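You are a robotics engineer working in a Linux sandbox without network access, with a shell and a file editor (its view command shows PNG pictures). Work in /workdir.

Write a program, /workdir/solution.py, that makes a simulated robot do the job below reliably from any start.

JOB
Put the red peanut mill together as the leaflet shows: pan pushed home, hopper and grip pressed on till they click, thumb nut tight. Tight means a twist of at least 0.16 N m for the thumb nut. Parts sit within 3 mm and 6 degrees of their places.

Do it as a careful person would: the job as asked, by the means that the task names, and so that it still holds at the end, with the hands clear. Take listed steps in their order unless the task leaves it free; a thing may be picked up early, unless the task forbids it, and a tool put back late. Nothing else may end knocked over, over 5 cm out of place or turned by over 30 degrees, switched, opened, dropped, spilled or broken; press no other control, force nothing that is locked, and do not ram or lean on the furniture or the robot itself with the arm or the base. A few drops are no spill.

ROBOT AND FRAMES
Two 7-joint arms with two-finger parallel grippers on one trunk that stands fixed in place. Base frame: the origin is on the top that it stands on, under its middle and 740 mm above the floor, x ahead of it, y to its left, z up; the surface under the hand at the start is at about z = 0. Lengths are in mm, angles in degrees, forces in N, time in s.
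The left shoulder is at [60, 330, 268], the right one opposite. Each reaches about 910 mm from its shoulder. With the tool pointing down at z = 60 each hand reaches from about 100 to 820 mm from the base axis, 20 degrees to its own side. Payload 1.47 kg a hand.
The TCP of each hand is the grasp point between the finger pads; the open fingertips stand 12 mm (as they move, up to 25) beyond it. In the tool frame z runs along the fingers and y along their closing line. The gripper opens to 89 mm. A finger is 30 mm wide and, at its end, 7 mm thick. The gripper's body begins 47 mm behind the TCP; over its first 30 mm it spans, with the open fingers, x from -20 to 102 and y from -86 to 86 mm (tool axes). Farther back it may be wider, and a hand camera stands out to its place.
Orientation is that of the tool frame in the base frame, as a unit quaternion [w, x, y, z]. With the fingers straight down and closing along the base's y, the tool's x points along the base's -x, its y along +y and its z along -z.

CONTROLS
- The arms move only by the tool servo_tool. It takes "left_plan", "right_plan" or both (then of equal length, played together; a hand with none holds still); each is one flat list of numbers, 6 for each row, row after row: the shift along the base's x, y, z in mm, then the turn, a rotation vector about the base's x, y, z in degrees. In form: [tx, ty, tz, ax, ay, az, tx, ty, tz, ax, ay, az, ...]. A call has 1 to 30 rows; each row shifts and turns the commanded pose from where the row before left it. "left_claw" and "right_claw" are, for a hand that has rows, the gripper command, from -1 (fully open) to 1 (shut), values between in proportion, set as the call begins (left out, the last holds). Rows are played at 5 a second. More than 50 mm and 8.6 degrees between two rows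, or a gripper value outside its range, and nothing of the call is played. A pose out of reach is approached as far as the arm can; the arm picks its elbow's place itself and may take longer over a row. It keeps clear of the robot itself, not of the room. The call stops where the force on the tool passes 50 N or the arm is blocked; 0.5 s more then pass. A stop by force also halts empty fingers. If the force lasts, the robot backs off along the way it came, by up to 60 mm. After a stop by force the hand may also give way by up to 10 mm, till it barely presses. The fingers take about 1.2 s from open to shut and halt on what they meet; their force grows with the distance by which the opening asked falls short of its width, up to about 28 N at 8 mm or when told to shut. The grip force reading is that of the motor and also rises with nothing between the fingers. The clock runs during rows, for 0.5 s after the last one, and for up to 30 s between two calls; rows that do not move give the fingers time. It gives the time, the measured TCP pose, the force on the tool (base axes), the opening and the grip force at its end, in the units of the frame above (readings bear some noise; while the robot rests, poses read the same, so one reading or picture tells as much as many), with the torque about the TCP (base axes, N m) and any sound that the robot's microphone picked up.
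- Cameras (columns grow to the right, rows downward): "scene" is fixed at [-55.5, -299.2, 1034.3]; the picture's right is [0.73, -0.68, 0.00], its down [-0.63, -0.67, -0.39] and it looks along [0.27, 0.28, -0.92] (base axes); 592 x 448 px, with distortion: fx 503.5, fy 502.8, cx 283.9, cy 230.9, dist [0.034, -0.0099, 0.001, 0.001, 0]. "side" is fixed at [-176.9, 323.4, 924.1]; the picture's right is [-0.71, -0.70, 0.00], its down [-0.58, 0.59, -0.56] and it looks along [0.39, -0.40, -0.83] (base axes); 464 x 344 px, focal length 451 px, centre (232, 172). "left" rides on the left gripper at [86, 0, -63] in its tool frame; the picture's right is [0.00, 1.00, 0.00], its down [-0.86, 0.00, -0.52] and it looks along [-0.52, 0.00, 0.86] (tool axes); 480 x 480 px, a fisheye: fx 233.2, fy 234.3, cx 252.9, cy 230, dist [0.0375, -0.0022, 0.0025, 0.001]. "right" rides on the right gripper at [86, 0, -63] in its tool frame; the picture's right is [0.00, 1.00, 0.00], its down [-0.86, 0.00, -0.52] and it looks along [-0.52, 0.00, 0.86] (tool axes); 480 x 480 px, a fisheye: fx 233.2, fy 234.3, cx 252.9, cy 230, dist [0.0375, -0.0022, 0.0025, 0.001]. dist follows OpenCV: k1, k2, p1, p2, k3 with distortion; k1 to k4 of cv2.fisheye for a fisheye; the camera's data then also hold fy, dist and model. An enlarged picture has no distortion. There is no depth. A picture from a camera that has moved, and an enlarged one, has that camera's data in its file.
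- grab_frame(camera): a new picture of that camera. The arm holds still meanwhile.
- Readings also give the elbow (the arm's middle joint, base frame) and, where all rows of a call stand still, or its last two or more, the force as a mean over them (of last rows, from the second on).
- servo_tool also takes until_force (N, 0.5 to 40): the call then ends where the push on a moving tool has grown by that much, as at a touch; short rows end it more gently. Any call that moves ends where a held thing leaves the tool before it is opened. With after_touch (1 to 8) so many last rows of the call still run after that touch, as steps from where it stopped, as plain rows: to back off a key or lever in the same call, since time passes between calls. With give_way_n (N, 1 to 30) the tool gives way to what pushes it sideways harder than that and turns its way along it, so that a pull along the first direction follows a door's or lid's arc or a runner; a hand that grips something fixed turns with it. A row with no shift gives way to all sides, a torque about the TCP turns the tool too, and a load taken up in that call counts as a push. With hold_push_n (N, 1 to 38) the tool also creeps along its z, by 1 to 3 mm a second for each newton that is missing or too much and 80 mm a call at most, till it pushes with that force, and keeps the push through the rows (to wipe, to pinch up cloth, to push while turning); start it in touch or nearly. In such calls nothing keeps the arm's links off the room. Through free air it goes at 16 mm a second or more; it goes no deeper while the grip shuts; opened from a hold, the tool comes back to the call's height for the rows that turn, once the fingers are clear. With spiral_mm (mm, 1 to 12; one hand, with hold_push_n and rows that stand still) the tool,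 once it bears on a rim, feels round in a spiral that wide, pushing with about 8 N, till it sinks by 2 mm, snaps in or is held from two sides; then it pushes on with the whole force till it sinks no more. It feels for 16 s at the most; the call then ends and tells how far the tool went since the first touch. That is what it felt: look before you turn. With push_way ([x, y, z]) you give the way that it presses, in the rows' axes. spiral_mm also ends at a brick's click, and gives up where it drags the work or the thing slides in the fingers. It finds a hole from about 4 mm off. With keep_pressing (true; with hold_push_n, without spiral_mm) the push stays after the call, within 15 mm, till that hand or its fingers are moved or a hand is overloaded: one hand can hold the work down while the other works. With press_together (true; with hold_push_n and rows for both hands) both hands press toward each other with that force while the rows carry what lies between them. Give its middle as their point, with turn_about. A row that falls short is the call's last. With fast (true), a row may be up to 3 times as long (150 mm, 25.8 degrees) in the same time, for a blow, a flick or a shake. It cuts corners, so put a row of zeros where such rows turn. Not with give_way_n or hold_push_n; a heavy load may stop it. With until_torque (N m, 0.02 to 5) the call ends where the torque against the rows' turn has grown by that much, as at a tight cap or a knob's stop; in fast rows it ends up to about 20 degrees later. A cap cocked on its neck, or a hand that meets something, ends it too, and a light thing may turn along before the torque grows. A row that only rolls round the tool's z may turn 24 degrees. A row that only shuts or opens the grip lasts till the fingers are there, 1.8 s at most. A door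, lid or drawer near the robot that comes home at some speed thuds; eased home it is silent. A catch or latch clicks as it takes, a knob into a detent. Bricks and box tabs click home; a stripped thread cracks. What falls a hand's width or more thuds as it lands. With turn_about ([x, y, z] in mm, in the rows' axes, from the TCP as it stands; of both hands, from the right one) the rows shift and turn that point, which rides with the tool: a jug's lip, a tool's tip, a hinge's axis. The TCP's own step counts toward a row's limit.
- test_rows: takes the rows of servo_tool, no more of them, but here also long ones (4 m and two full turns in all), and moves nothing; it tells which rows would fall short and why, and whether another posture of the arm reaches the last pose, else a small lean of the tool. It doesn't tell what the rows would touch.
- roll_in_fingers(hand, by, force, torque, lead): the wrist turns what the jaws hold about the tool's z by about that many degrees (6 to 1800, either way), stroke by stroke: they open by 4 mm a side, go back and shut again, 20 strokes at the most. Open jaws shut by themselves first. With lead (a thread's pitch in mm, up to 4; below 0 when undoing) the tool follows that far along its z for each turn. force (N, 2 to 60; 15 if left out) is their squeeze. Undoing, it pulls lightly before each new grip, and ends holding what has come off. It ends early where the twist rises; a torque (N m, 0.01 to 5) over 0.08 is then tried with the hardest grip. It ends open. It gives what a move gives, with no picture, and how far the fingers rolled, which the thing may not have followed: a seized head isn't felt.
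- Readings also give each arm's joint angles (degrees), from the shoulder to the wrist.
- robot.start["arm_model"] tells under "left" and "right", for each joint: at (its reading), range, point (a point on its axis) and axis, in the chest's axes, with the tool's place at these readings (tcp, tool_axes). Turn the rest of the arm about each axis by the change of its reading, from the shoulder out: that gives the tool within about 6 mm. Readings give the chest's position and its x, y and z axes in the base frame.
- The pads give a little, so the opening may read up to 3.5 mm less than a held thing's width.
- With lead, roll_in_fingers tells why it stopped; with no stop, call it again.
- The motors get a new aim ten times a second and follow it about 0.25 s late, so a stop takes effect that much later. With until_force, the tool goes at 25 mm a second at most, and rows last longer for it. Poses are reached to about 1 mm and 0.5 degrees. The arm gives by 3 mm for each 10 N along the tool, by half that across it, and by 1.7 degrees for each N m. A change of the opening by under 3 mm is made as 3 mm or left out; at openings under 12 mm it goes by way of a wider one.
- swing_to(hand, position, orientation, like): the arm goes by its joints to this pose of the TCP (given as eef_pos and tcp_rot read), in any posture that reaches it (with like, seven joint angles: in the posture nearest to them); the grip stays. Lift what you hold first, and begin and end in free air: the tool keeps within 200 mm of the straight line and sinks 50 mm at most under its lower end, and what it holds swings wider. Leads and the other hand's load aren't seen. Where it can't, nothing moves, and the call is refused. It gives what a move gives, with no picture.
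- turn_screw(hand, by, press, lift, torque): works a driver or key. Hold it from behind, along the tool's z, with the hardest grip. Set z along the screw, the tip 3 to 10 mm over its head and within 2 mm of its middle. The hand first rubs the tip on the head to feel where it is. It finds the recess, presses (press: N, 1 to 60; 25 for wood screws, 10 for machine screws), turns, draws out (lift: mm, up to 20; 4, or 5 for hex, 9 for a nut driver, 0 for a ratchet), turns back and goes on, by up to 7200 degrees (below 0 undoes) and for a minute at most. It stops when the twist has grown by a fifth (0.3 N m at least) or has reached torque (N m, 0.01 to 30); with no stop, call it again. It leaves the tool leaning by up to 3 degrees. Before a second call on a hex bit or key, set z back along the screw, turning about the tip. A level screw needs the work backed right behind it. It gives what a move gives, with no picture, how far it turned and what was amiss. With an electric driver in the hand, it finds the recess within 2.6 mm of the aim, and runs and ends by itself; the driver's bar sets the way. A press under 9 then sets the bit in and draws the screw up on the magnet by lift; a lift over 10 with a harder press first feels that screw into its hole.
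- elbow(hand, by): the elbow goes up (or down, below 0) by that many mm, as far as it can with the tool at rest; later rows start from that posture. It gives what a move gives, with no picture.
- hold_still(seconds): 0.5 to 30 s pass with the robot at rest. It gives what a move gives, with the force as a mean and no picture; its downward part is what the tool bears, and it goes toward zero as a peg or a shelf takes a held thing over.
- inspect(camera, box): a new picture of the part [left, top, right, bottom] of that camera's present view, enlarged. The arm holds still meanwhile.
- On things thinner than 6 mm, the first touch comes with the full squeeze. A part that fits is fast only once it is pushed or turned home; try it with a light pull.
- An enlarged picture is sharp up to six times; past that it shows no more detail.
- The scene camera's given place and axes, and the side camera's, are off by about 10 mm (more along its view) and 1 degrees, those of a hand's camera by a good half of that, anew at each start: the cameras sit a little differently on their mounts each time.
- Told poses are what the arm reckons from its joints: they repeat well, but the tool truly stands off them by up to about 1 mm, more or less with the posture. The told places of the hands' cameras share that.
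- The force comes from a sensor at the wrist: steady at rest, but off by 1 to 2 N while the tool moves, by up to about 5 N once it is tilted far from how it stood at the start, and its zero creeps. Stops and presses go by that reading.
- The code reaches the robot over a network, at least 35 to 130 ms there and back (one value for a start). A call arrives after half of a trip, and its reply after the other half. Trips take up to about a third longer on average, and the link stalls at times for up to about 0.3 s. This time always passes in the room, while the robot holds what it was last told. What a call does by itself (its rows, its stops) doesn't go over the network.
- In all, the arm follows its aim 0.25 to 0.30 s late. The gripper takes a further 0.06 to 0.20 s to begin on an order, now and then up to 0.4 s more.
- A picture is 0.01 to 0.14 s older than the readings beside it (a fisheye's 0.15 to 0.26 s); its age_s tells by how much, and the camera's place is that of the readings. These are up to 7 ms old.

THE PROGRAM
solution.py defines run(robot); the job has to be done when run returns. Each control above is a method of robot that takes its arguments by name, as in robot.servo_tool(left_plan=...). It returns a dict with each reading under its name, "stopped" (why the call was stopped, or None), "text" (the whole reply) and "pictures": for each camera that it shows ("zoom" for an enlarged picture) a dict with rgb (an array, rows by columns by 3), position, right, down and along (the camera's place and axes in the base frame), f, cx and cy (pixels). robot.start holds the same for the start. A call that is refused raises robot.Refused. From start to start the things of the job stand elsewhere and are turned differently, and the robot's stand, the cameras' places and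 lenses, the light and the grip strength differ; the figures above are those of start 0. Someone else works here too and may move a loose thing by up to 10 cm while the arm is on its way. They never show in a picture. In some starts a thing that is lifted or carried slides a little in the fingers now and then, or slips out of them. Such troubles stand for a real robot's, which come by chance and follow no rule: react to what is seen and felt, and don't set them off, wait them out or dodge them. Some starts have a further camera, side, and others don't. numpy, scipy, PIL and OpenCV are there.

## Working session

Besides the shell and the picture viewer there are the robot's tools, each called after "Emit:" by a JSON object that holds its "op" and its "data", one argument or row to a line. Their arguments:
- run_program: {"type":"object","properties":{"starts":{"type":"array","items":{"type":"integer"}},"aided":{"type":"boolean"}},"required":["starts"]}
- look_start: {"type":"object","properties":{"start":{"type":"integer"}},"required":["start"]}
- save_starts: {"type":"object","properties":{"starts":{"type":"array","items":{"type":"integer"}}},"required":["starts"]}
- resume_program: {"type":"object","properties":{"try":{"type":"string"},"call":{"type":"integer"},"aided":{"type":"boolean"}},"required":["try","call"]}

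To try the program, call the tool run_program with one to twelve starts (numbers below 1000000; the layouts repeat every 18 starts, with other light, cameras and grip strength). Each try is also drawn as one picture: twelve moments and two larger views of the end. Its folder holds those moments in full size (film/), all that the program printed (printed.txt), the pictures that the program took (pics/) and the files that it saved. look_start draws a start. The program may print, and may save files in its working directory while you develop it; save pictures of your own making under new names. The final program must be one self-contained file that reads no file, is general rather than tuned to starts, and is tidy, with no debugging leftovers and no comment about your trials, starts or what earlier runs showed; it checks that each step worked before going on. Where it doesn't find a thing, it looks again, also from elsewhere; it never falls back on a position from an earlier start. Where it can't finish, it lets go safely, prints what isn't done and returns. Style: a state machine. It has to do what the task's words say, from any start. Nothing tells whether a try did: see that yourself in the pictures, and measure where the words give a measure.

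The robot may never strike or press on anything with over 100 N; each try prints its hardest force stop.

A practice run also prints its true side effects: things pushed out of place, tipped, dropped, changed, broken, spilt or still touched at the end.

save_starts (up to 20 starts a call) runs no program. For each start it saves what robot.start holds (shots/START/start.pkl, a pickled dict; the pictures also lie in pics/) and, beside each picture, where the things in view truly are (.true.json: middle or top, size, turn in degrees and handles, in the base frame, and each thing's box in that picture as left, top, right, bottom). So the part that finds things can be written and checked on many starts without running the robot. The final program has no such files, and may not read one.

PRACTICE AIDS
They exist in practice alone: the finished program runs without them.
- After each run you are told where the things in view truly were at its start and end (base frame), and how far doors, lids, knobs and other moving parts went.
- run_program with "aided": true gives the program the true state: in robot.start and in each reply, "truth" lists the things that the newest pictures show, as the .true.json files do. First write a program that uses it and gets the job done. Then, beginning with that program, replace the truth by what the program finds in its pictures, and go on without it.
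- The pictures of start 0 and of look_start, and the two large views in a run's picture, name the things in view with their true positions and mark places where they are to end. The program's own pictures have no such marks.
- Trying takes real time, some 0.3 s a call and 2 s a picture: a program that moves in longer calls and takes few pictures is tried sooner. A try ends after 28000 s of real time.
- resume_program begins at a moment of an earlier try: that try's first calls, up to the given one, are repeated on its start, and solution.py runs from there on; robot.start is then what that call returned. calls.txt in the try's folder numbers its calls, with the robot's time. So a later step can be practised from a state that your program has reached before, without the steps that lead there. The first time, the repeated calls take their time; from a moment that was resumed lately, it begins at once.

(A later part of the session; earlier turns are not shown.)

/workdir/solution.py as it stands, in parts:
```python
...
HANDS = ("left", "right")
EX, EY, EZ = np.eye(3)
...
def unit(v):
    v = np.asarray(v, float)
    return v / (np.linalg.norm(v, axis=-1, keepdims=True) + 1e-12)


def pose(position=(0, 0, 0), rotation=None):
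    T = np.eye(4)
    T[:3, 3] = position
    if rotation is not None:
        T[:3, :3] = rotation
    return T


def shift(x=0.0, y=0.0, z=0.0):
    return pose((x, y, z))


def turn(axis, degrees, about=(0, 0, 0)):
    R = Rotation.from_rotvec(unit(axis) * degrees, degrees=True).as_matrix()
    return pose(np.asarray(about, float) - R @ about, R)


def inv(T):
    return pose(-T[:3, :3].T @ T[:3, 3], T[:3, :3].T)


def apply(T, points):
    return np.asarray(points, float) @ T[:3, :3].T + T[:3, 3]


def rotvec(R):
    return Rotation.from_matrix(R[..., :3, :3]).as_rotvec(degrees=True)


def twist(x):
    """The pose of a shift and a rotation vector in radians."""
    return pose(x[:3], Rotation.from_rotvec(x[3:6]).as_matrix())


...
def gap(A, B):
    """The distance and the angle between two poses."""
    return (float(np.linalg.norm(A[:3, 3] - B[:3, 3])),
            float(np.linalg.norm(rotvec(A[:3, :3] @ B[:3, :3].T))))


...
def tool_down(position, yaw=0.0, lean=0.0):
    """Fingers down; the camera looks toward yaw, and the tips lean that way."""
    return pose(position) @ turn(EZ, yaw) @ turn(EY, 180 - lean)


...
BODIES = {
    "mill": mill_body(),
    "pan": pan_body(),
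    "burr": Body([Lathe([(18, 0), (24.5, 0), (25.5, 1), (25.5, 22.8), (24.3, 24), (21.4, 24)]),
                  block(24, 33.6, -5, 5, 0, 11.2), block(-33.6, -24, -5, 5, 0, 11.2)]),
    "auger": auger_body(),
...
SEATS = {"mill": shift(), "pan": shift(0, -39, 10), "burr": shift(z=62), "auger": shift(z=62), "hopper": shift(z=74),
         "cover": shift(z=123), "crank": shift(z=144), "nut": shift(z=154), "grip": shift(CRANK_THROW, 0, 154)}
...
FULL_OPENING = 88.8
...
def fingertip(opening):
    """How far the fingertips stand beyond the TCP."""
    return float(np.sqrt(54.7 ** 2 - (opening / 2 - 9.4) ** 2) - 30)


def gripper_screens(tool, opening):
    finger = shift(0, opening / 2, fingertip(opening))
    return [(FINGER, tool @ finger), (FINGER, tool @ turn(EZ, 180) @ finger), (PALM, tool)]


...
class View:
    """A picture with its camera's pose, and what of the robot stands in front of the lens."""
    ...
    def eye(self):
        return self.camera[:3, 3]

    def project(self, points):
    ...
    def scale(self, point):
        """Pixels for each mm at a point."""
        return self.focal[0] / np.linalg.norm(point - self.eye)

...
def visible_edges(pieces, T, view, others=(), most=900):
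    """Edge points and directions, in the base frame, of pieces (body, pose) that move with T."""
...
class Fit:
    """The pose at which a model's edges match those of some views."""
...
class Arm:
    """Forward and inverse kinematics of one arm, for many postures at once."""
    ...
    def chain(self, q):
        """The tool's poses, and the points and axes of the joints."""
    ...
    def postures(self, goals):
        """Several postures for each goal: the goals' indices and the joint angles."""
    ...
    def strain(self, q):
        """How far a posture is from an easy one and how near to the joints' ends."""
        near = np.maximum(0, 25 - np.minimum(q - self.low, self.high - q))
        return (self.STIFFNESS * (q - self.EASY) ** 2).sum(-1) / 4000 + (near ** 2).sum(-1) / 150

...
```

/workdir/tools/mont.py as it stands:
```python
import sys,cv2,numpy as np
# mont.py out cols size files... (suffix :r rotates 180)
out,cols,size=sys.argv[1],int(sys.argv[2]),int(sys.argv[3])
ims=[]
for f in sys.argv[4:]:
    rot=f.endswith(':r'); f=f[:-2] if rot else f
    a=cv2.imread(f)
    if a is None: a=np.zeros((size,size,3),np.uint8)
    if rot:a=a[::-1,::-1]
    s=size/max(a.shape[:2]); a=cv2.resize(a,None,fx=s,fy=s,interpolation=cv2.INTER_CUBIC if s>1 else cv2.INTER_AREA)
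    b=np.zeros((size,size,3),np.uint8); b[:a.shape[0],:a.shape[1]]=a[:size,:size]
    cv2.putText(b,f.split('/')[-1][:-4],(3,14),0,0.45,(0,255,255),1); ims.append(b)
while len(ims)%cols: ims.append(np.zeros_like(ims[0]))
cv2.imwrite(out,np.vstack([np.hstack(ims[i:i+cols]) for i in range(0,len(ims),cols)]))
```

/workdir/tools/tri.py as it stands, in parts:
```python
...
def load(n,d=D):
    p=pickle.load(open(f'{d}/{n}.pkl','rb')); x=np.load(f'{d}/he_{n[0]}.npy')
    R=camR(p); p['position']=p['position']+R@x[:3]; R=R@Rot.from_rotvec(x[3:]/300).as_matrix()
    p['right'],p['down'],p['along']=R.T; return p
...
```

View /workdir/view/a.png

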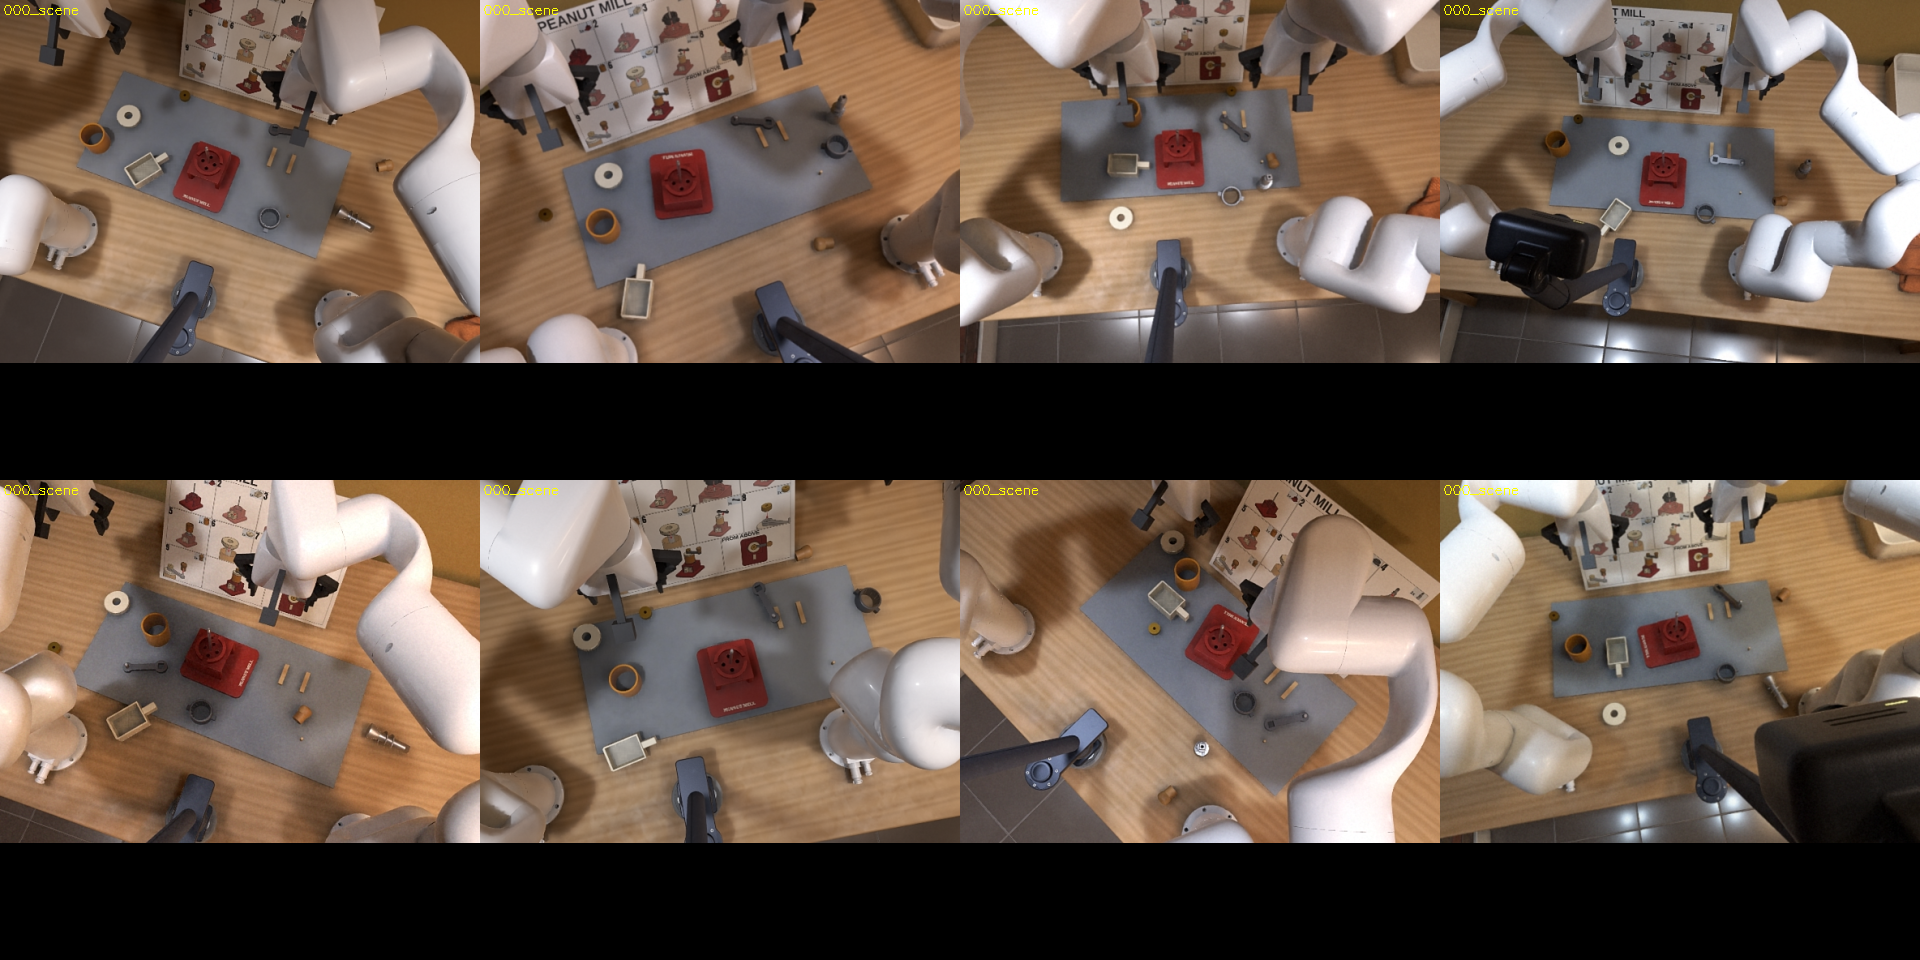

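```bash
cd /workdir; cat > src/d_rig.py <<'EOF'


# ---------------------------------------------------------------- the robot

class Trouble(Exception):
    """A step didn't go as planned."""


def told_camera(picture):
    u, _, v = np.linalg.svd(np.c_[picture["right"], picture["down"], picture["along"]])
    return pose(picture["position"], u @ v)


class Rig:
    """The robot's controls and latest readings, in terms of poses."""

    def __init__(self, robot):
        self.robot, self.now, self.heard = robot, robot.start, ""
        chest = pose(self.now["chest position"], np.array(self.now["chest axes"]).T)
        self.arms = {hand: Arm(self.now["arm_model"][hand], chest) for hand in HANDS}
        self.lenses = {hand: self.now["pictures"][hand] for hand in HANDS}
        self.mounts = {hand: inv(self.tool(hand)) @ told_camera(self.lenses[hand]) for hand in HANDS}
        self.moved = set()

    def call(self, name, **arguments):
        try:
            reply = getattr(self.robot, name)(**arguments)
        except self.robot.Refused as refusal:
            raise Trouble(f"{name} was refused: {refusal}") from None
        if "left_eef_pos" in reply:
            self.now = reply
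        self.heard += reply["text"]
        return reply

    def tool(self, hand):
        w, x, y, z = self.now[hand + "_tcp_rot"]
        return pose(self.now[hand + "_eef_pos"], Rotation.from_quat((x, y, z, w)).as_matrix())

    def joints(self, hand):
        return np.array(self.now[hand + "_joint angles"], float)

    def opening(self, hand):
        return float(np.clip(self.now[hand + "_width"], 0, FULL_OPENING))

    def force(self, hand):
        return np.array(self.now[hand + "_force"], float)

    def rows(self, hand, rows, **options):
        """Plays the rows; tells whether they were stopped."""
        self.moved.add(hand)
        return bool(self.call("servo_tool", **{hand + "_plan": np.ravel(rows).tolist()}, **options)["stopped"])

    def step(self, hand, offset, swing=(0, 0, 0), speed=100.0, **options):
        count = max(1, int(np.ceil(max(np.linalg.norm(offset) * 5 / speed, np.linalg.norm(swing) / 6))))
        row = np.r_[offset, swing] / count
        return any(self.rows(hand, [row] * min(30, count - done), **options) for done in range(0, count, 30))

    def move(self, hand, goal, speed=100.0, **options):
        """Goes straight to a pose; tells whether it was stopped."""
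        here = self.tool(hand)
        return self.step(hand, goal[:3, 3] - here[:3, 3], rotvec(goal @ inv(here)), speed, **options)

    def swing(self, hand, posture):
        goal = self.arms[hand].chain(posture)[0][0]
        x, y, z, w = Rotation.from_matrix(goal[:3, :3]).as_quat().tolist()
        self.moved.add(hand)
        reply = self.call("swing_to", hand=hand, position=goal[:3, 3].tolist(), orientation=[w, x, y, z],
                          like=posture.tolist())
        if gap(self.tool(hand), goal)[0] > 8:
            raise Trouble(f"the {hand} arm was held up: {reply['stopped']}")

    def jaws(self, hand, opening):
        self.rows(hand, np.zeros(6), **{hand + "_claw": float(np.clip(1 - 2 * opening / FULL_OPENING, -1, 1))})

    def rest(self):
        self.call("hold_still", seconds=0.5)
        self.moved.clear()

    def lens(self, hand, tool):
        """What the hand's camera would take in with the tool at a pose."""
        return View(self.lenses[hand], tool @ self.mounts[hand])

    def look(self, hand, point, radius):
        """An enlarged picture of the surroundings of a point."""
        if self.moved:
            self.rest()
        tool = self.tool(hand)
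        lens = self.lens(hand, tool)
        size = np.array(lens.rgb.shape[1::-1])
        half = np.clip(radius * lens.scale(point), size.min() / 12, size.min() / 3)
        middle = np.clip(lens.project(point)[0], half, size - half)
        box = np.rint(np.r_[middle - half, middle + half]).astype(int).tolist()
        picture = self.call("inspect", camera=hand, box=box)["pictures"]["zoom"]
        camera = tool @ self.mounts[hand] @ inv(told_camera(self.lenses[hand])) @ self.start_tools[hand]
        return View(picture, tool @ self.mounts[hand], gripper_screens(tool, self.opening(hand)))
EOF
sed -i '/camera = tool @ self.mounts\[hand\] @ inv/d' src/d_rig.py
cat > tools/exp3.py <<'EOF'
import pickle
I4=np.eye(4)
class Dev:
    def __init__(s,robot):
        s.r=robot; s.Refused=robot.Refused
        st=pickle.load(open('/workdir/shots/0/start.pkl','rb')); s.start=st
    def __getattr__(s,name):
        def f(**k):
            r=getattr(s.r,name)(**k)
            extra=[l for l in r['text'].split('\n') if not l.startswith(('left','right','chest','time','truth'))]
            if extra and name not in('grab_frame','inspect'): print('   >',name,[e[:200] for e in extra])
            return r
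        return f
def make(robot):
    np.set_printoptions(precision=2,suppress=True)
    x=Rig(Dev(robot)); x.now=robot.start
    for h in HANDS:
        e=np.load(f'/workdir/runs/004_start0/he_{h[0]}.npy'); x.mounts[h]=x.mounts[h]@twist(np.r_[e[:3],e[3:]/300])
    return x
def say(x,h,t=''):
    r=x.now; print(t,r['time'],r[h+'_eef_pos'],'F',r[h+'_force'],'M',r[h+'_wrist_torque'],'w',r[h+'_width'],r[h+'_grasp_force'])
def go(x,h,T):
    i,q=x.arms[h].postures(T[None]); x.swing(h,q[(x.arms[h].strain(q)+abs(q-x.joints(h)).sum(1)/2000).argmin()])
def save(view,L,name):
    pickle.dump((view.rgb,view.camera,view.focal,view.middle,[a for b,a in view.screens],[T for _,T,_ in L]),open(name+'.pkl','wb'))
    im=cv2.resize(view.rgb[:,:,::-1],None,fx=1.5,fy=1.5,interpolation=cv2.INTER_CUBIC)
    for (pieces,T,others),col in zip(L,((0,255,0),(255,255,0))):
        rows=visible_edges(pieces,T,view,others)
        for u,v in (view.project(rows[:,:3])+.5)*1.5-.5: cv2.circle(im,(int(u*16),int(v*16)),12,col,-1,cv2.LINE_AA,4)
    cv2.imwrite(name+'.png',im)
def grasp(at,w,az,lean=0,back=0):
    return tool_down(at,az,lean)@shift(back,0,-fingertip(w))
M=pose((264.35,-20.6,8))@turn(EZ,-91.3)
def aimed(P,az,lean,d,x,h):
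    "tool pose whose camera looks at P from distance d, 12 deg above the camera's axis"
    T=tool_down((0,0,0),az,lean); C=T@x.mounts[h]; way=apply(C,(0,-0.3,1))-C[:3,3]
    return pose(P-unit(way)*d-C[:3,3])@T
def park(x,h): go(x,h,aimed(apply(M,(0,0,130)),-90 if h=='left' else 90,45,300,x,h))
ORDER=['mill','pan','burr','auger','hopper','cover','crank','nut','grip']
def pick(x,n,h,T,w,G,zup=190):
    A=T@G; up=shift(z=zup-A[2,3])@A
    go(x,h,up); x.jaws(h,min(88,w+20)); x.move(h,shift(z=35)@A); x.move(h,A,until_force=8); say(x,h,n+' at')
    x.jaws(h,0); say(x,h,'shut'); x.move(h,up); say(x,h,'lifted'); return up
def measure(x,n,h,G,P,tag,radius=75,spread=(2,2,2,3,3,3)):
    b=BODIES[n]; pieces=[(BODIES[k],SEATS[k]) for k in ORDER[:ORDER.index(n)]]
    held=x.tool(h)@inv(G); views=[]
    for c in (h,HANDS[h=='left']):
        v=x.look(c,P,radius)
        if c!=h: v.screens+=gripper_screens(x.tool(h),x.opening(h))
        Fm=Fit(pieces,M,[v],(1.5,1.5,1,.2,.2,.5),[(b,held)],pivot=apply(inv(M),P)); d=inv(M)@Fm.pose
        print('  anchor',c,round(Fm.score,2),apply(d,apply(inv(M),P))-apply(inv(M),P),rotvec(d))
        v.camera=M@inv(Fm.pose)@v.camera; views.append(v)
    others=[(k,M@a) for k,a in pieces]
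    for vs in ([views[0]],[views[1]],views):
        F=Fit([(b,I4)],held,vs,spread,others,play=0.2); d=inv(held)@F.pose
        print('  in hand',np.round(F.scores,2),d[:3,3],rotvec(d))
    for v,c in zip(views,'ho'): save(v,[([(b,I4)],F.pose,others),(pieces,M,[(b,F.pose)])],f'{n}_{tag}{c}')
    return inv(F.pose)@x.tool(h)
def after(x,n,h,spin):
    b=BODIES[n]; pieces=[(BODIES[k],SEATS[k]) for k in ORDER[:ORDER.index(n)]]; S=M@SEATS[n]@turn(EZ,spin); views=[]
    for c in HANDS:
        v=x.look(c,apply(S,b.centre),65); Fm=Fit(pieces,M,[v],(1.5,1.5,1,.2,.2,.5),[(b,S)]); v.camera=M@inv(Fm.pose)@v.camera; views.append(v); print('  mill',Fm.score,(inv(M)@Fm.pose)[:3,3])
    others=[(k,M@a) for k,a in pieces]; F=Fit([(b,I4)],S,views,(1,1,3,2,2,2),others); d=inv(S)@F.pose
    print(' after',np.round(F.scores,2),d[:3,3],rotvec(d))
    for v,c in zip(views,'lr'): save(v,[([(b,I4)],F.pose,others),(pieces,M,[(b,F.pose)])],f'{n}_after{c}')
def job(x,n,h,T,w,G,spin=0):
    up=pick(x,n,h,T,w,G)
    S=M@SEATS[n]@turn(EZ,spin)
    back,hover={'burr':(112,20),'auger':(110,108),'hopper':(100,20),'cover':(52,14),'crank':(30,25),'nut':(20,16)}[n]
    pre=shift(z=back)@S
    x.move(h,shift(z=110)@up); go(x,h,shift(z=300-(pre@G)[2,3])@pre@G); x.move(h,pre@G); x.move(h,shift(z=hover)@S@G)
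    P=apply(S,(0,0,hover-4))
    G=measure(x,n,h,G,P,'a'); x.move(h,shift(z=hover-2)@S@G); G=measure(x,n,h,G,P,'b')
    for d in {'burr':(14,10,6,2,0,-1),'auger':(104,100,96,80,50,20,6,2,0,-1),'hopper':(14,10,7,4,2,0,-1),'cover':(9,5,2,0,-1),'crank':(12,7,4,1,-1),'nut':(12,9)}[n]:
        r=x.move(h,shift(z=d)@S@G,speed=20,until_force=6); say(x,h,f'{d} {(inv(S)@x.tool(h)@inv(G))[:3,3]}')
        if r: break
    if n=='hopper':
        x.step(h,(0,0,-12),speed=6,until_force=32); say(x,h,f'press {(inv(S)@x.tool(h)@inv(G))[:3,3]}')
    if n=='nut':
        for k in range(4):
            r=x.call('roll_in_fingers',hand=h,by=1800,lead=1.0,torque=0.25,force=20); say(x,h,f'roll {(inv(S)@x.tool(h)@inv(G))[:3,3]}')
    x.jaws(h,min(88,w+16)); x.move(h,shift(z=300-x.tool(h)[2,3])@x.tool(h)); park(x,h); after(x,n,h,spin)
EOF
cat > /tmp/run.py <<'EOF'
def run(robot):
    x=make(robot); h='right'
    park(x,'left')
    T=pose((275,-190,8))@turn(EZ,-91.3)
    job(x,'burr','right',T,51,tool_down((0,0,13),0,-35)@shift(14,0,-fingertip(51)))
    job(x,'auger','right',pose((250.3,-306.6,8))@turn(EZ,121.8),19,grasp((0,0,60),19,0))
    job(x,'hopper','left',pose((228.9,262.7,8)),59,grasp((0,0,38),59,0),90)
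    job(x,'cover','left',pose((377.8,222.7,8)),59,grasp((0,0,8),59,0),90)
EOF
cat src/*.py tools/exp3.py /tmp/run.py > solution.py
```

```text
(no output)
```

Emit:
{"op": "resume_program", "data": {
  "try": "008_start0",
  "call": 37
}}

```text
start 0: the program ran to its end; ended at 233 s after 121 calls; force stops 0; side effects: none; picture: runs/010_start0/film.png
truly, at the start (base frame, mm): peanut mill middle [244.0, -20.0, 90.0], turned -91.0 degrees; catch pan middle [140.0, 167.0, 23.0], turned -60.0 degrees; ring burr middle [91.0, -144.0, 12.0], turned -47.0 degrees; auger middle [250.0, -306.0, 54.0], turned 122.0 degrees; hopper cover middle [378.0, 222.0, 17.0], turned 101.0 degrees; crank middle [363.0, -169.0, 29.0], turned -107.0 degrees; hopper middle [229.0, 263.0, 36.0], turned -175.0 degrees; thumb nut middle [380.0, 114.0, 16.0], turned 69.0 degrees; crank grip middle [356.0, -417.0, 14.0], turned -99.0 degrees; mill leaflet middle [558.0, -130.0, 133.0], turned -89.0 degrees; mill board middle [294.0, -21.0, 12.0], turned -91.0 degrees
truly, at the end (base frame, mm): peanut mill middle [244.0, -20.0, 90.0], turned -91.0 degrees; catch pan middle [247.0, -20.0, 36.0], turned -92.0 degrees; ring burr middle [265.0, -21.0, 82.0], turned -91.0 degrees; auger middle [264.0, -20.0, 116.0], turned -91.0 degrees; hopper cover middle [264.0, -20.0, 140.0], turned 100.0 degrees; crank middle [363.0, -169.0, 29.0], turned -107.0 degrees; hopper middle [264.0, -20.0, 110.0], turned -177.0 degrees; thumb nut middle [380.0, 114.0, 16.0], turned 69.0 degrees; crank grip middle [356.0, -417.0, 14.0], turned -99.0 degrees; mill board middle [294.0, -21.0, 12.0], turned -91.0 degrees; mill leaflet middle [558.0, -130.0, 133.0], turned -89.0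 degrees
-20.3, 154.6] F [-0.7, 0.1, -0.3] M [-0.01, -0.1, 0.01] w 58.9 27.4
10 [ 0.02  0.   10.  ] 175.7 [264.6, -20.1, 150.6] F [-0.5, 0.1, -0.3] M [-0.03, -0.08, 0.02] w 58.9 27.3
7 [-0.18 -0.1   6.7 ] 176.4 [264.4, -20.2, 147.3] F [-0.5, 0.4, -0.1] M [-0.08, -0.07, 0.02] w 58.9 27.5
4 [0.83 0.33 4.5 ] 177.2 [264.6, -19.9, 145.1] F [-0.3, 0.6, -0.3] M [-0.1, -0.05, 0.01] w 58.9 27.5
2 [-0.31 -0.2   2.  ] 178.0 [264.5, -20.3, 142.6] F [-0.3, 0.6, -0.2] M [-0.09, -0.08, 0.02] w 58.9 27.4
0 [ 0.14 -0.65  1.5 ] 178.8 [264.6, -20.4, 142.1] F [-0.8, 1.7, 3.6] M [0.04, -0.07, 0.02] w 58.9 27.4
-1 [ 0.15 -0.46  1.3 ] 179.6 [264.6, -20.8, 141.9] F [-1.1, 2.2, 7.3] M [-0.09, -0.06, 0.01] w 58.9 27.4
   > servo_tool ['heard: snap']
press [ 1.16 -0.37 -5.4 ] 182.1 [265.5, -20.5, 135.2] F [-3.3, 8.0, 18.7] M [0.16, -0.03, -0.08] w 58.9 27.8
  mill 0.5646499349141303 [ 0.05 -0.71 -0.66]
  mill 0.5364532360761823 [-0.98  0.94 -0.45]
 after [0.78 0.81] [0.1  0.1  0.38] [ 0.07 -0.1   0.  ]
cover at 203.6 [378.6, 223.0, 37.2] F [-0.5, 0.4, 0.2] M [-0.08, -0.08, 0.02] w 78.8 0.1
shut 205.5 [378.5, 223.1, 37.1] F [-0.6, 0.4, 0.3] M [-0.08, -0.09, 0.02] w 58.0 27.6
lifted 207.6 [376.9, 222.5, 189.4] F [-0.9, 0.4, -0.5] M [-0.06, -0.13, 0.01] w 58.0 27.4
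  anchor left 0.54 [-0.49  0.35 -0.03] [-0.12 -0.05 -0.04]
  anchor right 0.63 [-1.06  0.82 -0.4 ] [ 0.11 -0.02  0.23]
  in hand [0.65] [-0.58 -0.27  0.4 ] [ 0.41 -0.19  0.  ]
  in hand [0.64] [-0.72 -0.6   0.44] [ 0.87  0.14 -0.  ]
  in hand [0.64 0.62] [-0.69 -0.32  0.38] [ 0.66  0.01 -0.  ]
  anchor left 0.53 [-0.26  0.1   0.11] [-0.18 -0.06  0.01]
  anchor right 0.62 [-1.07  0.83 -0.42] [ 0.11 -0.02  0.23]
  in hand [0.67] [ 0.2   0.14 -0.  ] [-0.32 -0.22 -0.  ]
  in hand [0.65] [ 0.03 -0.44  0.24] [ 0.2   0.05 -0.  ]
  in hand [0.66 0.64] [0.07 0.08 0.02] [-0.03 -0.04 -0.  ]
9 [-0.65  0.21  8.93] 220.2 [264.2, -19.9, 168.6] F [-0.3, 0.5, -0.1] M [-0.1, -0.11, 0.01] w 58.0 26.9
5 [ 0.24 -0.05  5.13] 221.0 [264.8, -20.3, 164.8] F [-0.5, 0.0, 0.1] M [-0.04, -0.1, 0.02] w 58.0 26.9
2 [ 0.62 -0.07  2.83] 221.8 [265.3, -20.1, 162.5] F [-0.4, 0.2, 0.1] M [-0.04, -0.03, 0.02] w 58.0 27.4
0 [0.38 0.21 0.33] 222.6 [265.0, -20.1, 160.0] F [-0.1, 0.4, 1.9] M [-0.08, -0.2, 0.02] w 58.0 27.1
-1 [ 0.13 -0.36  0.43] 223.4 [264.8, -20.6, 160.1] F [-0.4, 1.9, 5.2] M [0.07, -0.24, 0.03] w 58.0 27.1
  mill 0.6049111962131005 [ 0.24 -0.25 -0.35]
  mill 0.6191546868927799 [-1.42  1.06 -0.91]
 after [0.65 0.65] [-0.09  0.22  0.81] [ 0.   -0.05 -0.  ]
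```

```bash
cd /workdir; head -n 62 runs/010_start0/printed.txt | cut -c1-150; R=runs/010_start0; python tools/mont.py view/a.png 4 480 $R/burr_bh.png:r $R/burr_bo.png:r $R/auger_bh.png:r $R/auger_bo.png:r $R/hopper_bh.png:r $R/hopper_bo.png:r $R/cover_bh.png:r $R/cover_bo.png:r $R/auger_afterl.png:r $R/hopper_afterl.png:r $R/cover_afterl.png:r $R/cover_afterr.png:r; tail -n 1 $R/calls.txt
```

```text
burr at 76.5 [275.9, -191.7, 48.2] F [-0.7, 0.8, -0.7] M [-0.02, -0.12, -0.07] w 70.4 0.0
shut 78.4 [275.3, -191.7, 48.0] F [-0.8, 0.6, -0.4] M [-0.02, -0.05, -0.05] w 50.8 27.5
lifted 80.6 [275.0, -192.0, 190.4] F [-0.6, 0.8, -2.6] M [0.0, -0.09, -0.07] w 50.8 27.5
  anchor right 0.46 [-0.52 -1.32 -0.05] [-0.06 -0.1   0.37]
  anchor left 0.55 [-0.09 -0.13 -0.29] [-0.11 -0.   -0.31]
  in hand [0.61] [-2.    0.75  0.25] [ 0.4  -0.07 -0.26]
  in hand [0.68] [-2.7   0.53  0.79] [0.21 0.02 0.22]
  in hand [0.62 0.67] [-2.08  0.61  0.38] [ 0.22 -0.06 -0.04]
  anchor right 0.47 [-0.6  -1.23  0.08] [-0.07 -0.06  0.32]
  anchor left 0.55 [-0.17 -0.15 -0.28] [-0.11  0.02 -0.27]
  in hand [0.61] [ 0.17  0.04 -0.3 ] [ 0.06 -0.14 -0.22]
  in hand [0.67] [-0.4  -0.1   0.35] [-0.02  0.09  0.07]
  in hand [0.61 0.66] [ 0.09 -0.05 -0.05] [-0.03  0.01 -0.06]
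14 [ 0.66  0.43 14.45] 93.4 [264.4, -24.3, 123.9] F [-0.8, 1.0, -2.5] M [-0.04, -0.12, -0.06] w 50.8 27.8
10 [-0.06 -0.37  9.76] 94.3 [263.9, -23.8, 119.2] F [0.6, 0.9, -2.4] M [-0.1, -0.09, -0.06] w 50.8 27.8
6 [ 0.07 -0.12  6.36] 95.1 [263.6, -23.9, 115.8] F [-0.7, 0.9, -2.4] M [-0.02, -0.11, -0.07] w 50.8 27.7
2 [0.22 0.07 1.74] 96.1 [264.0, -23.8, 111.2] F [-0.8, 1.0, -2.6] M [-0.03, -0.11, -0.07] w 50.8 27.2
   > servo_tool ["stopped in row 1 (right hand): the force on the tool changed by as much as was asked; the commanded pose now lies on the row's line,
0 [0.03 0.44 0.45] 97.1 [264.6, -23.8, 109.9] F [-0.5, 0.9, -1.6] M [-0.03, -0.14, -0.05] w 50.8 27.6
  mill 0.6272565547345647 [-0.55 -0.51  0.1 ]
  mill 0.6352155103724919 [-0.81  0.23 -0.01]
 after [0.71 0.72] [-0.19  0.35  0.5 ] [0.07 0.02 0.13]
auger at 112.1 [249.9, -306.4, 92.1] F [-0.3, 0.2, -0.2] M [-0.04, -0.03, 0.02] w 39.6 0.0
shut 113.5 [250.2, -306.2, 93.4] F [0.4, 0.2, 0.3] M [-0.02, 0.0, 0.02] w 18.8 27.6
lifted 115.1 [250.0, -306.9, 189.3] F [-0.1, -0.2, -1.2] M [0.01, -0.02, 0.02] w 18.8 28.2
  anchor right 0.52 [-0.01 -0.82 -1.1 ] [ 0.05 -0.03  0.09]
  anchor left 0.61 [-0.78 -0.03  0.5 ] [ 0.07  0.05 -0.21]
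  in hand [0.68] [0.77 0.19 0.72] [ 0.09 -0.85  0.29]
  in hand [0.61] [ 0.97  0.24 -0.44] [ 0.07 -1.46  0.  ]
  in hand [0.66 0.59] [ 0.93  0.23 -0.33] [ 0.07 -0.37  0.08]
  anchor right 0.51 [-0.08 -0.85 -1.22] [ 0.05 -0.05  0.07]
  anchor left 0.62 [-0.6  -0.02  0.35] [ 0.07  0.03 -0.25]
  in hand [0.68] [-0.33 -0.    1.53] [ 0.04 -0.39  0.19]
  in hand [0.6] [0.11 0.01 0.49] [-0.02 -0.88  0.  ]
  in hand [0.66 0.59] [-0.2   0.01  0.7 ] [ 0.   -0.03  0.  ]
104 [  0.08  -0.34 103.77] 126.5 [263.9, -20.2, 258.5] F [-0.1, -0.1, -1.9] M [0.0, 0.0, 0.02] w 18.8 28.0
100 [ 0.42  0.03 99.67] 127.3 [263.9, -20.9, 254.4] F [-0.3, 0.2, -1.6] M [0.0, -0.05, 0.03] w 18.8 27.8
96 [ 0.21 -0.13 96.17] 128.1 [264.7, -20.7, 250.9] F [0.2, 0.1, -1.7] M [-0.04, 0.01, 0.01] w 18.8 27.8
80 [-0.43  0.43 80.37] 129.7 [264.2, -19.7, 235.1] F [-1.1, 0.2, -1.4] M [-0.03, 0.06, 0.02] w 18.8 28.4
50 [-0.11 -0.31 50.06] 131.8 [263.8, -20.6, 204.8] F [0.4, 0.7, -1.6] M [0.05, -0.08, 0.02] w 18.8 27.6
20 [-0.06 -0.22 19.36] 134.0 [264.5, -20.3, 174.1] F [-0.2, 0.5, -1.6] M [0.0, -0.04, 0.02] w 18.8 27.7
6 [-0.01  0.38  6.97] 135.4 [264.5, -20.0, 161.7] F [-0.5, 1.0, -1.1] M [-0.04, -0.03, 0.01] w 18.8 28.3
2 [0.39 0.29 1.77] 136.4 [264.4, -20.4, 156.5] F [-0.5, 0.3, -1.7] M [0.04, -0.02, 0.02] w 18.8 28.4
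0 [-0.88 -0.01  0.67] 137.9 [264.0, -20.2, 155.4] F [0.9, 1.3, 1.7] M [0.0, -0.08, 0.02] w 18.8 28.4
-1 [-0.86 -0.07  0.56] 138.7 [264.3, -20.1, 155.3] F [-0.6, 1.9, 5.6] M [0.05, -0.04, 0.03] w 18.8 27.7
  mill 0.6447092859039008 [-1.13 -0.39  0.63]
  mill 0.6165858759317228 [-0.46  1.04  0.21]
 after [0.56 0.56] [-0.26 -0.45 -0.61] [-0.05  0.15  0.07]
hopper at 158.6 [229.0, 262.6, 67.0] F [-0.3, 0.2, 0.1] M [-0.07, -0.07, 0.03] w 79.6 0.0
shut 160.5 [229.2, 262.5, 67.0] F [-0.7, 0.4, 0.4] M [-0.05, -0.07, 0.02] w 58.9 27.6
lifted 162.5 [228.8, 262.9, 189.7] F [-0.5, 0.2, -0.8] M [-0.05, -0.09, 0.02] w 58.9 27.9
  anchor left 0.51 [-0.38 -0.28  0.06] [-0.07 -0.09  0.01]
  anchor right 0.56 [-1.07  0.98 -0.39] [-0.05 -0.15  0.18]
  in hand [0.76] [-0.17 -0.01  0.34] [ 0.03  0.1  -0.  ]
  in hand [0.77] [-0.24  0.14 -0.14] [ 0.3  -0.43  0.  ]
  in hand [0.75 0.73] [-0.24 -0.09  0.16] [ 0.03 -0.05 -0.  ]
  anchor left 0.52 [-0.55 -0.3   0.27] [-0.03 -0.06 -0.04]
  anchor right 0.54 [-1.16  0.96 -0.55] [-0.02 -0.08  0.18]
  in hand [0.74] [0.19 0.12 0.27] [-0.25  0.19 -0.  ]
  in hand [0.77] [-0.02  0.12  0.09] [-0.06 -0.33  0.  ]
  in hand [0.73 0.74] [0.03 0.05 0.22] [-0.24  0.04  0.  ]
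14 [-0.38 -0.21 14.  ] 174.7 [264.2, -20.3, 154.6] F [-0.7, 0.1, -0.3] M [-0.01, -0.1, 0.01] w 58.9 27.4
158 233.4 s inspect
```

View /workdir/view/a.png

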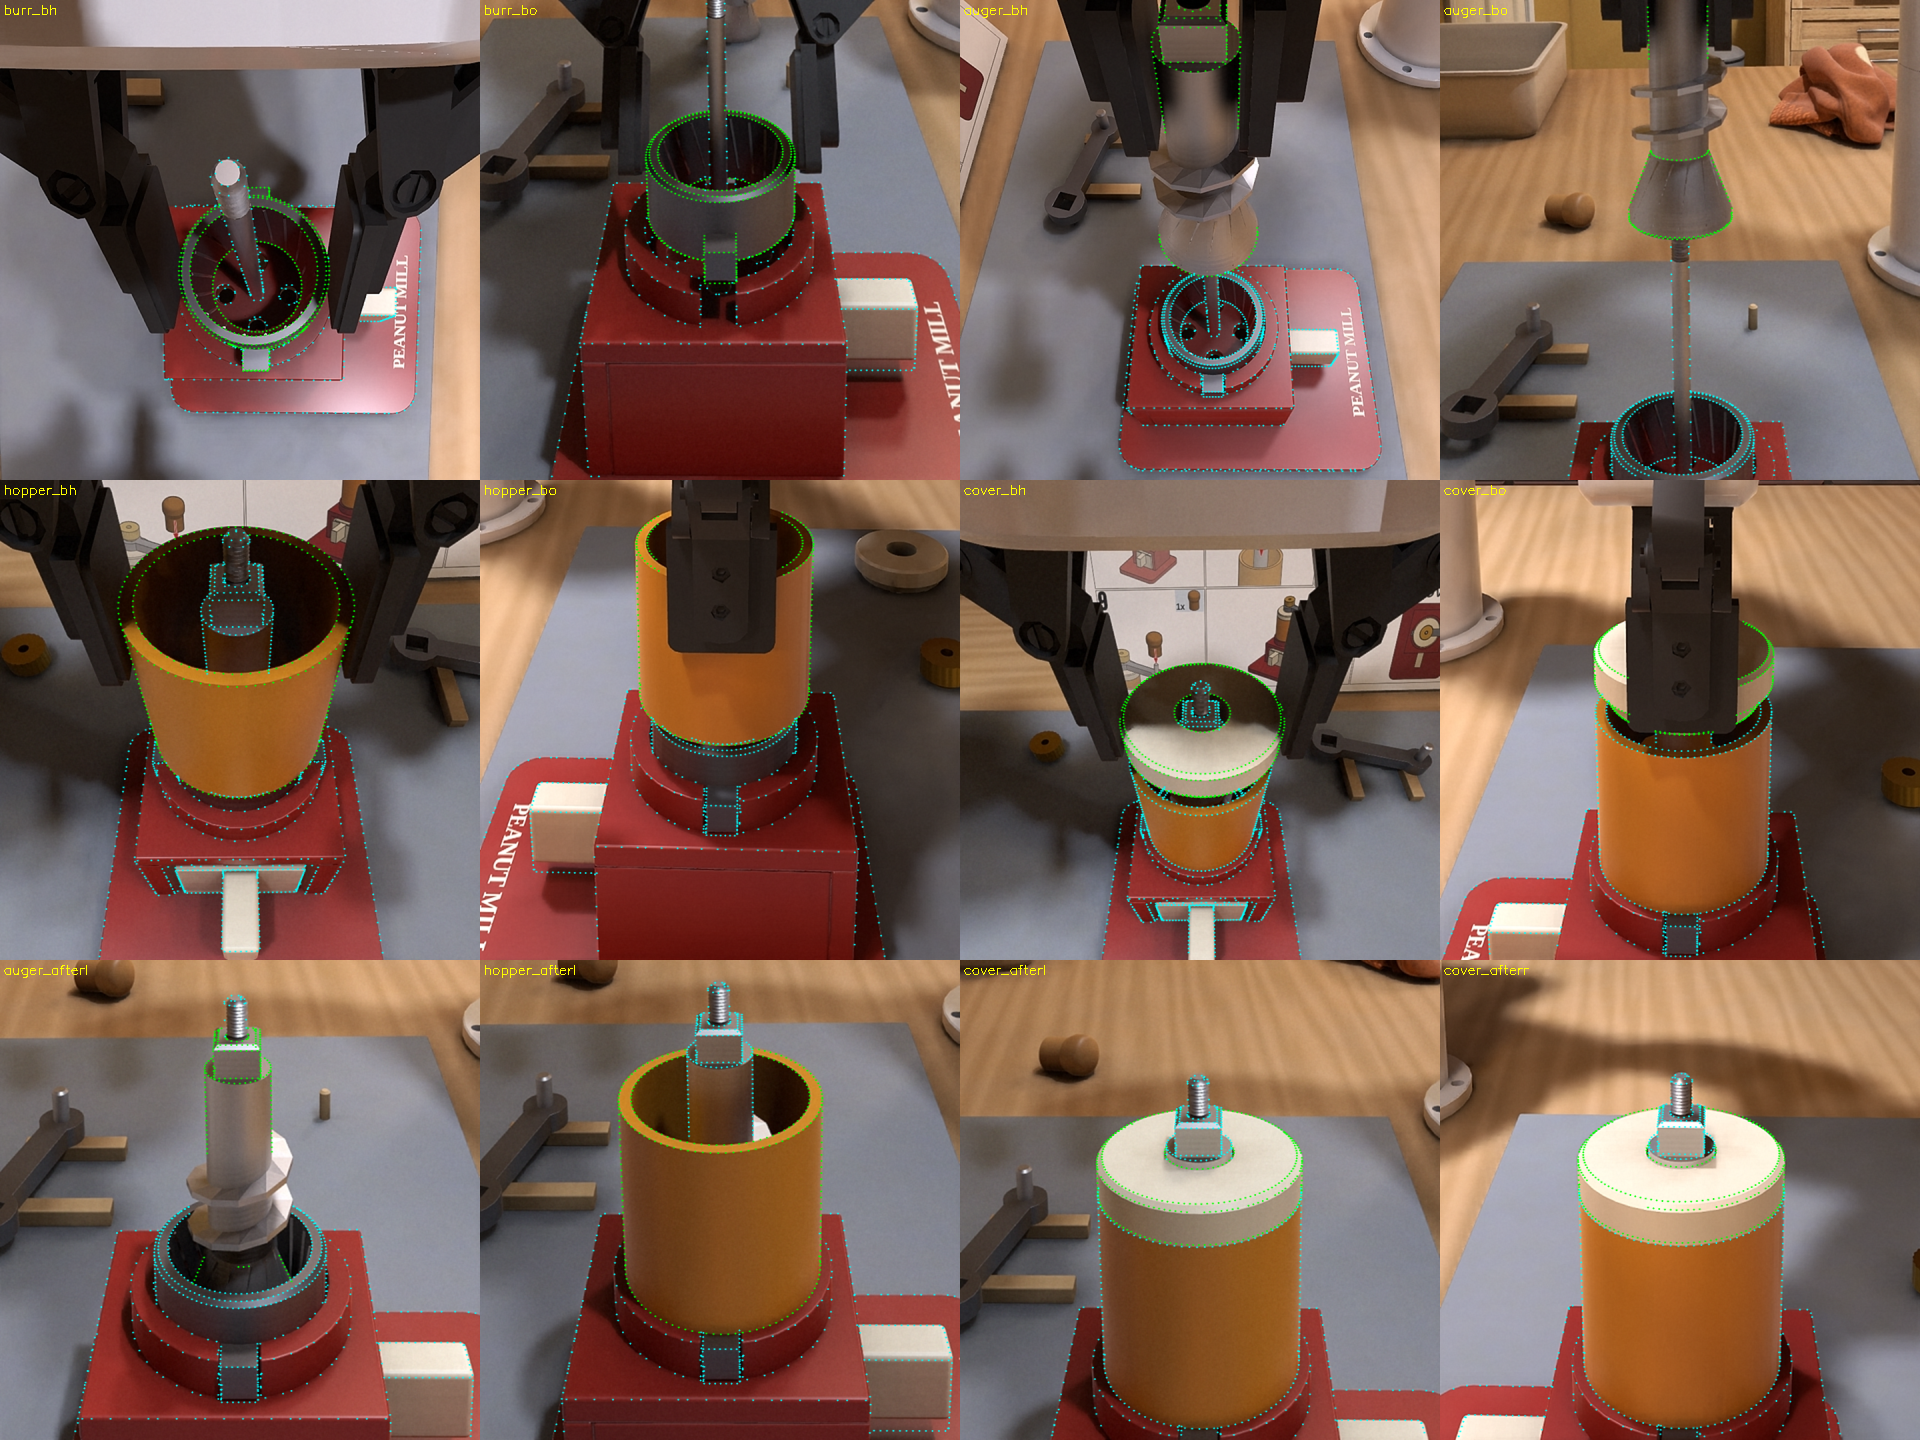

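```bash
cd /workdir
cat > /tmp/run.py <<'EOF'
def run(robot):
    x=make(robot)
    job(x,'crank','right',pose((373.2,-136.1,16))@turn(EZ,-106.5),29,grasp((0,0,1.5),29,180))
    job(x,'nut','left',pose((380,114.5,8)),27,grasp((0,0,4),27,0),90)
    after(x,'crank','left',0)
EOF
cat src/*.py tools/exp3.py /tmp/run.py > solution.py
```

```text
(no output)
```

Emit:
{"op": "resume_program", "data": {
  "try": "010_start0",
  "call": 158
}}

```text
start 0: the program ran to its end; ended at 475 s after 59 calls; force stops 0; side effects: none; picture: runs/011_start0/film.png
truly, at the start (base frame, mm): peanut mill middle [244.0, -20.0, 90.0], turned -91.0 degrees; catch pan middle [140.0, 167.0, 23.0], turned -60.0 degrees; ring burr middle [91.0, -144.0, 12.0], turned -47.0 degrees; auger middle [250.0, -306.0, 54.0], turned 122.0 degrees; hopper cover middle [378.0, 222.0, 17.0], turned 101.0 degrees; crank middle [363.0, -169.0, 29.0], turned -107.0 degrees; hopper middle [229.0, 263.0, 36.0], turned -175.0 degrees; thumb nut middle [380.0, 114.0, 16.0], turned 69.0 degrees; crank grip middle [356.0, -417.0, 14.0], turned -99.0 degrees; mill leaflet middle [558.0, -130.0, 133.0], turned -89.0 degrees; mill board middle [294.0, -21.0, 12.0], turned -91.0 degrees
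truly, at the end (base frame, mm): peanut mill middle [244.0, -20.0, 90.0], turned -91.0 degrees; catch pan middle [247.0, -20.0, 36.0], turned -92.0 degrees; ring burr middle [264.0, -20.0, 82.0], turned -91.0 degrees; auger middle [264.0, -20.0, 116.0], turned -91.0 degrees; hopper cover middle [264.0, -20.0, 140.0], turned 100.0 degrees; crank middle [264.0, -56.0, 163.0], turned -91.0 degrees; hopper middle [264.0, -20.0, 110.0], turned -177.0 degrees; thumb nut middle [264.0, -20.0, 169.0], turned 40.0 degrees; mill board middle [294.0, -21.0, 12.0], turned -91.0 degrees; mill leaflet middle [558.0, -130.0, 133.0], turned -89.0 degrees
[-0.03, -0.05, 0.01] w 28.8 28.1
1 [-0.13 -0.64  0.37] 259.1 [263.5, -21.3, 178.5] F [-0.1, 0.3, -0.5] M [-0.04, -0.06, 0.01] w 28.8 28.1
-1 [ 0.24  0.43 -0.71] 259.8 [264.6, -22.1, 177.4] F [-0.4, 0.1, -0.3] M [0.0, -0.07, 0.01] w 28.8 28.0
  mill 0.6223976960195732 [-0.45 -0.31  0.6 ]
  mill 0.6007068637189266 [-0.5   0.57  0.23]
 after [0.57 0.63] [-0.25  0.25 -0.5 ] [ 0.03  3.79 -0.16]
nut at 277.3 [380.2, 114.2, 37.1] F [-0.9, 0.6, 0.5] M [-0.11, -0.12, 0.02] w 47.2 0.1
shut 278.8 [380.1, 114.2, 37.2] F [-1.0, 0.6, 0.6] M [-0.13, -0.13, 0.02] w 26.4 28.3
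lifted 281.0 [380.0, 114.1, 189.7] F [-0.8, 0.6, -0.7] M [-0.11, -0.12, 0.01] w 26.4 28.1
  anchor left 0.43 [-0.73 -0.09 -0.17] [-0.05 -0.09 -0.31]
  anchor right 0.49 [-0.3   0.37  0.29] [ 0.05 -0.06  0.24]
  in hand [0.62] [ 0.53 -0.34  0.92] [ 0.16  0.05 -0.  ]
  in hand [0.] [0. 0. 0.] [0. 0. 0.]
  in hand [0.62] [ 0.53 -0.34  0.92] [ 0.16  0.05 -0.  ]
  anchor left 0.43 [-0.41  0.14 -0.65] [-0.05 -0.11 -0.43]
  anchor right 0.5 [-0.3   0.36  0.28] [ 0.05 -0.09  0.23]
  in hand [0.65] [-0.28  0.36  0.24] [-0.02  0.13  0.  ]
  in hand [0.] [0. 0. 0.] [0. 0. 0.]
  in hand [0.65] [-0.28  0.36  0.24] [-0.02  0.13  0.  ]
12 [ 0.22  0.16 12.72] 294.0 [264.3, -20.1, 202.2] F [-0.6, 0.7, -0.6] M [-0.11, -0.08, 0.02] w 26.4 27.9
9 [-0.64 -0.26  9.02] 294.8 [263.6, -20.4, 198.5] F [-0.6, 0.3, -0.9] M [-0.06, -0.08, 0.03] w 26.4 27.8
   > roll_in_fingers ['fingers rolled: 930.0', 'strokes: 6']
roll [ 0.14 -0.18  6.32] 355.2 [264.8, -20.4, 195.8] F [-0.2, 0.7, 0.1] M [-0.11, -0.03, 0.02] w 40.4 0.1
   > roll_in_fingers ['fingers rolled: 900.0', 'strokes: 6']
roll [-0.41  0.35  3.72] 416.4 [264.2, -20.3, 193.2] F [-0.2, 0.9, 0.0] M [-0.14, -0.02, 0.02] w 39.6 0.0
   > roll_in_fingers ['fingers rolled: 310.0', 'strokes: 4', 'stopped: the twist at the wrist rose to the torque asked for']
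roll [-0.29  0.06  2.02] 452.5 [264.1, -20.6, 191.5] F [-0.7, 0.9, -0.2] M [-0.16, -0.1, 0.02] w 39.6 0.0
   > roll_in_fingers ['fingers rolled: 1.0', 'strokes: 2', 'stopped: the twist at the wrist rose to the torque asked for']
roll [-0.11  0.11  1.92] 464.7 [264.2, -20.4, 191.4] F [-0.4, 0.9, -0.2] M [-0.16, -0.06, 0.01] w 39.6 0.0
  mill 0.4805572308060119 [-0.92 -0.32  0.26]
  mill 0.5004776953298236 [-0.7   0.59  0.14]
 after [0.56 0.64] [ 0.03  0.05 -0.08] [0.25 0.04 0.  ]
  mill 0.5348395184718814 [-0.89 -0.25  0.34]
  mill 0.5680981208746471 [-0.56  0.6   0.1 ]
 after [0.34 0.54] [-0.41  0.15 -0.49] [-0.94  2.88 -0.23]
```

```bash
cd /workdir; head -n 18 runs/011_start0/printed.txt | cut -c1-150; R=runs/011_start0; python tools/mont.py view/a.png 4 480 $R/crank_bh.png:r $R/crank_bo.png:r $R/nut_bh.png:r $R/nut_bo.png:r $R/nut_afterl.png:r $R/nut_afterr.png:r $R/crank_afterl.png:r $R/crank_afterr.png:r; tail -n 1 $R/calls.txt; grep -n roll $R/calls.txt
```

```text
crank at 240.1 [373.1, -136.3, 42.5] F [-0.2, 0.1, 0.2] M [-0.02, -0.03, 0.01] w 49.6 0.1
shut 241.6 [372.9, -136.3, 42.3] F [-0.1, 0.1, 0.3] M [-0.04, -0.01, 0.01] w 28.8 27.5
lifted 243.8 [373.0, -136.1, 190.4] F [-0.3, 0.3, -0.4] M [-0.05, -0.05, 0.0] w 28.8 28.1
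  anchor right 0.5 [-0.16  0.69 -0.33] [0.07 0.15 0.07]
  anchor left 0.56 [-0.54 -0.2   0.34] [-0.03  0.02 -0.11]
  in hand [0.71] [-1.07  0.05  0.07] [-0.06  0.08 -0.69]
  in hand [0.57] [ 1.22  0.25 -0.98] [ 0.62 -0.2  -0.6 ]
  in hand [0.7  0.55] [-1.03  0.1  -0.01] [ 0.23  0.05 -0.63]
  anchor right 0.52 [ 0.11  0.63 -0.14] [0.12 0.07 0.02]
  anchor left 0.56 [-0.55 -0.2   0.34] [-0.04  0.02 -0.11]
  in hand [0.7] [-0.26 -0.12 -0.26] [-0.43  0.19 -0.03]
  in hand [0.57] [ 1.78  0.18 -0.89] [ 0.05 -0.14 -0.09]
  in hand [0.69 0.55] [-0.11 -0.   -0.15] [-0.29  0.06 -0.04]
12 [-0.72  0.15 12.09] 255.6 [264.3, -21.1, 190.2] F [-0.3, 0.5, -0.4] M [-0.07, -0.06, 0.01] w 28.8 28.1
7 [-0.2  -0.54  6.89] 256.5 [263.6, -21.6, 185.0] F [0.4, 0.3, -0.3] M [-0.04, -0.01, 0.01] w 28.8 27.3
4 [-0.29  0.79  5.28] 258.1 [264.8, -21.4, 183.4] F [-1.2, 0.5, -0.4] M [-0.03, -0.05, 0.01] w 28.8 28.1
1 [-0.13 -0.64  0.37] 259.1 [263.5, -21.3, 178.5] F [-0.1, 0.3, -0.5] M [-0.04, -0.06, 0.01] w 28.8 28.1
-1 [ 0.24  0.43 -0.71] 259.8 [264.6, -22.1, 177.4] F [-0.4, 0.1, -0.3] M [0.0, -0.07, 0.01] w 28.8 28.0
217 474.9 s inspect
206:206 355.2 s roll_in_fingers
207:207 416.4 s roll_in_fingers
208:208 452.5 s roll_in_fingers
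209:209 464.7 s roll_in_fingers
```

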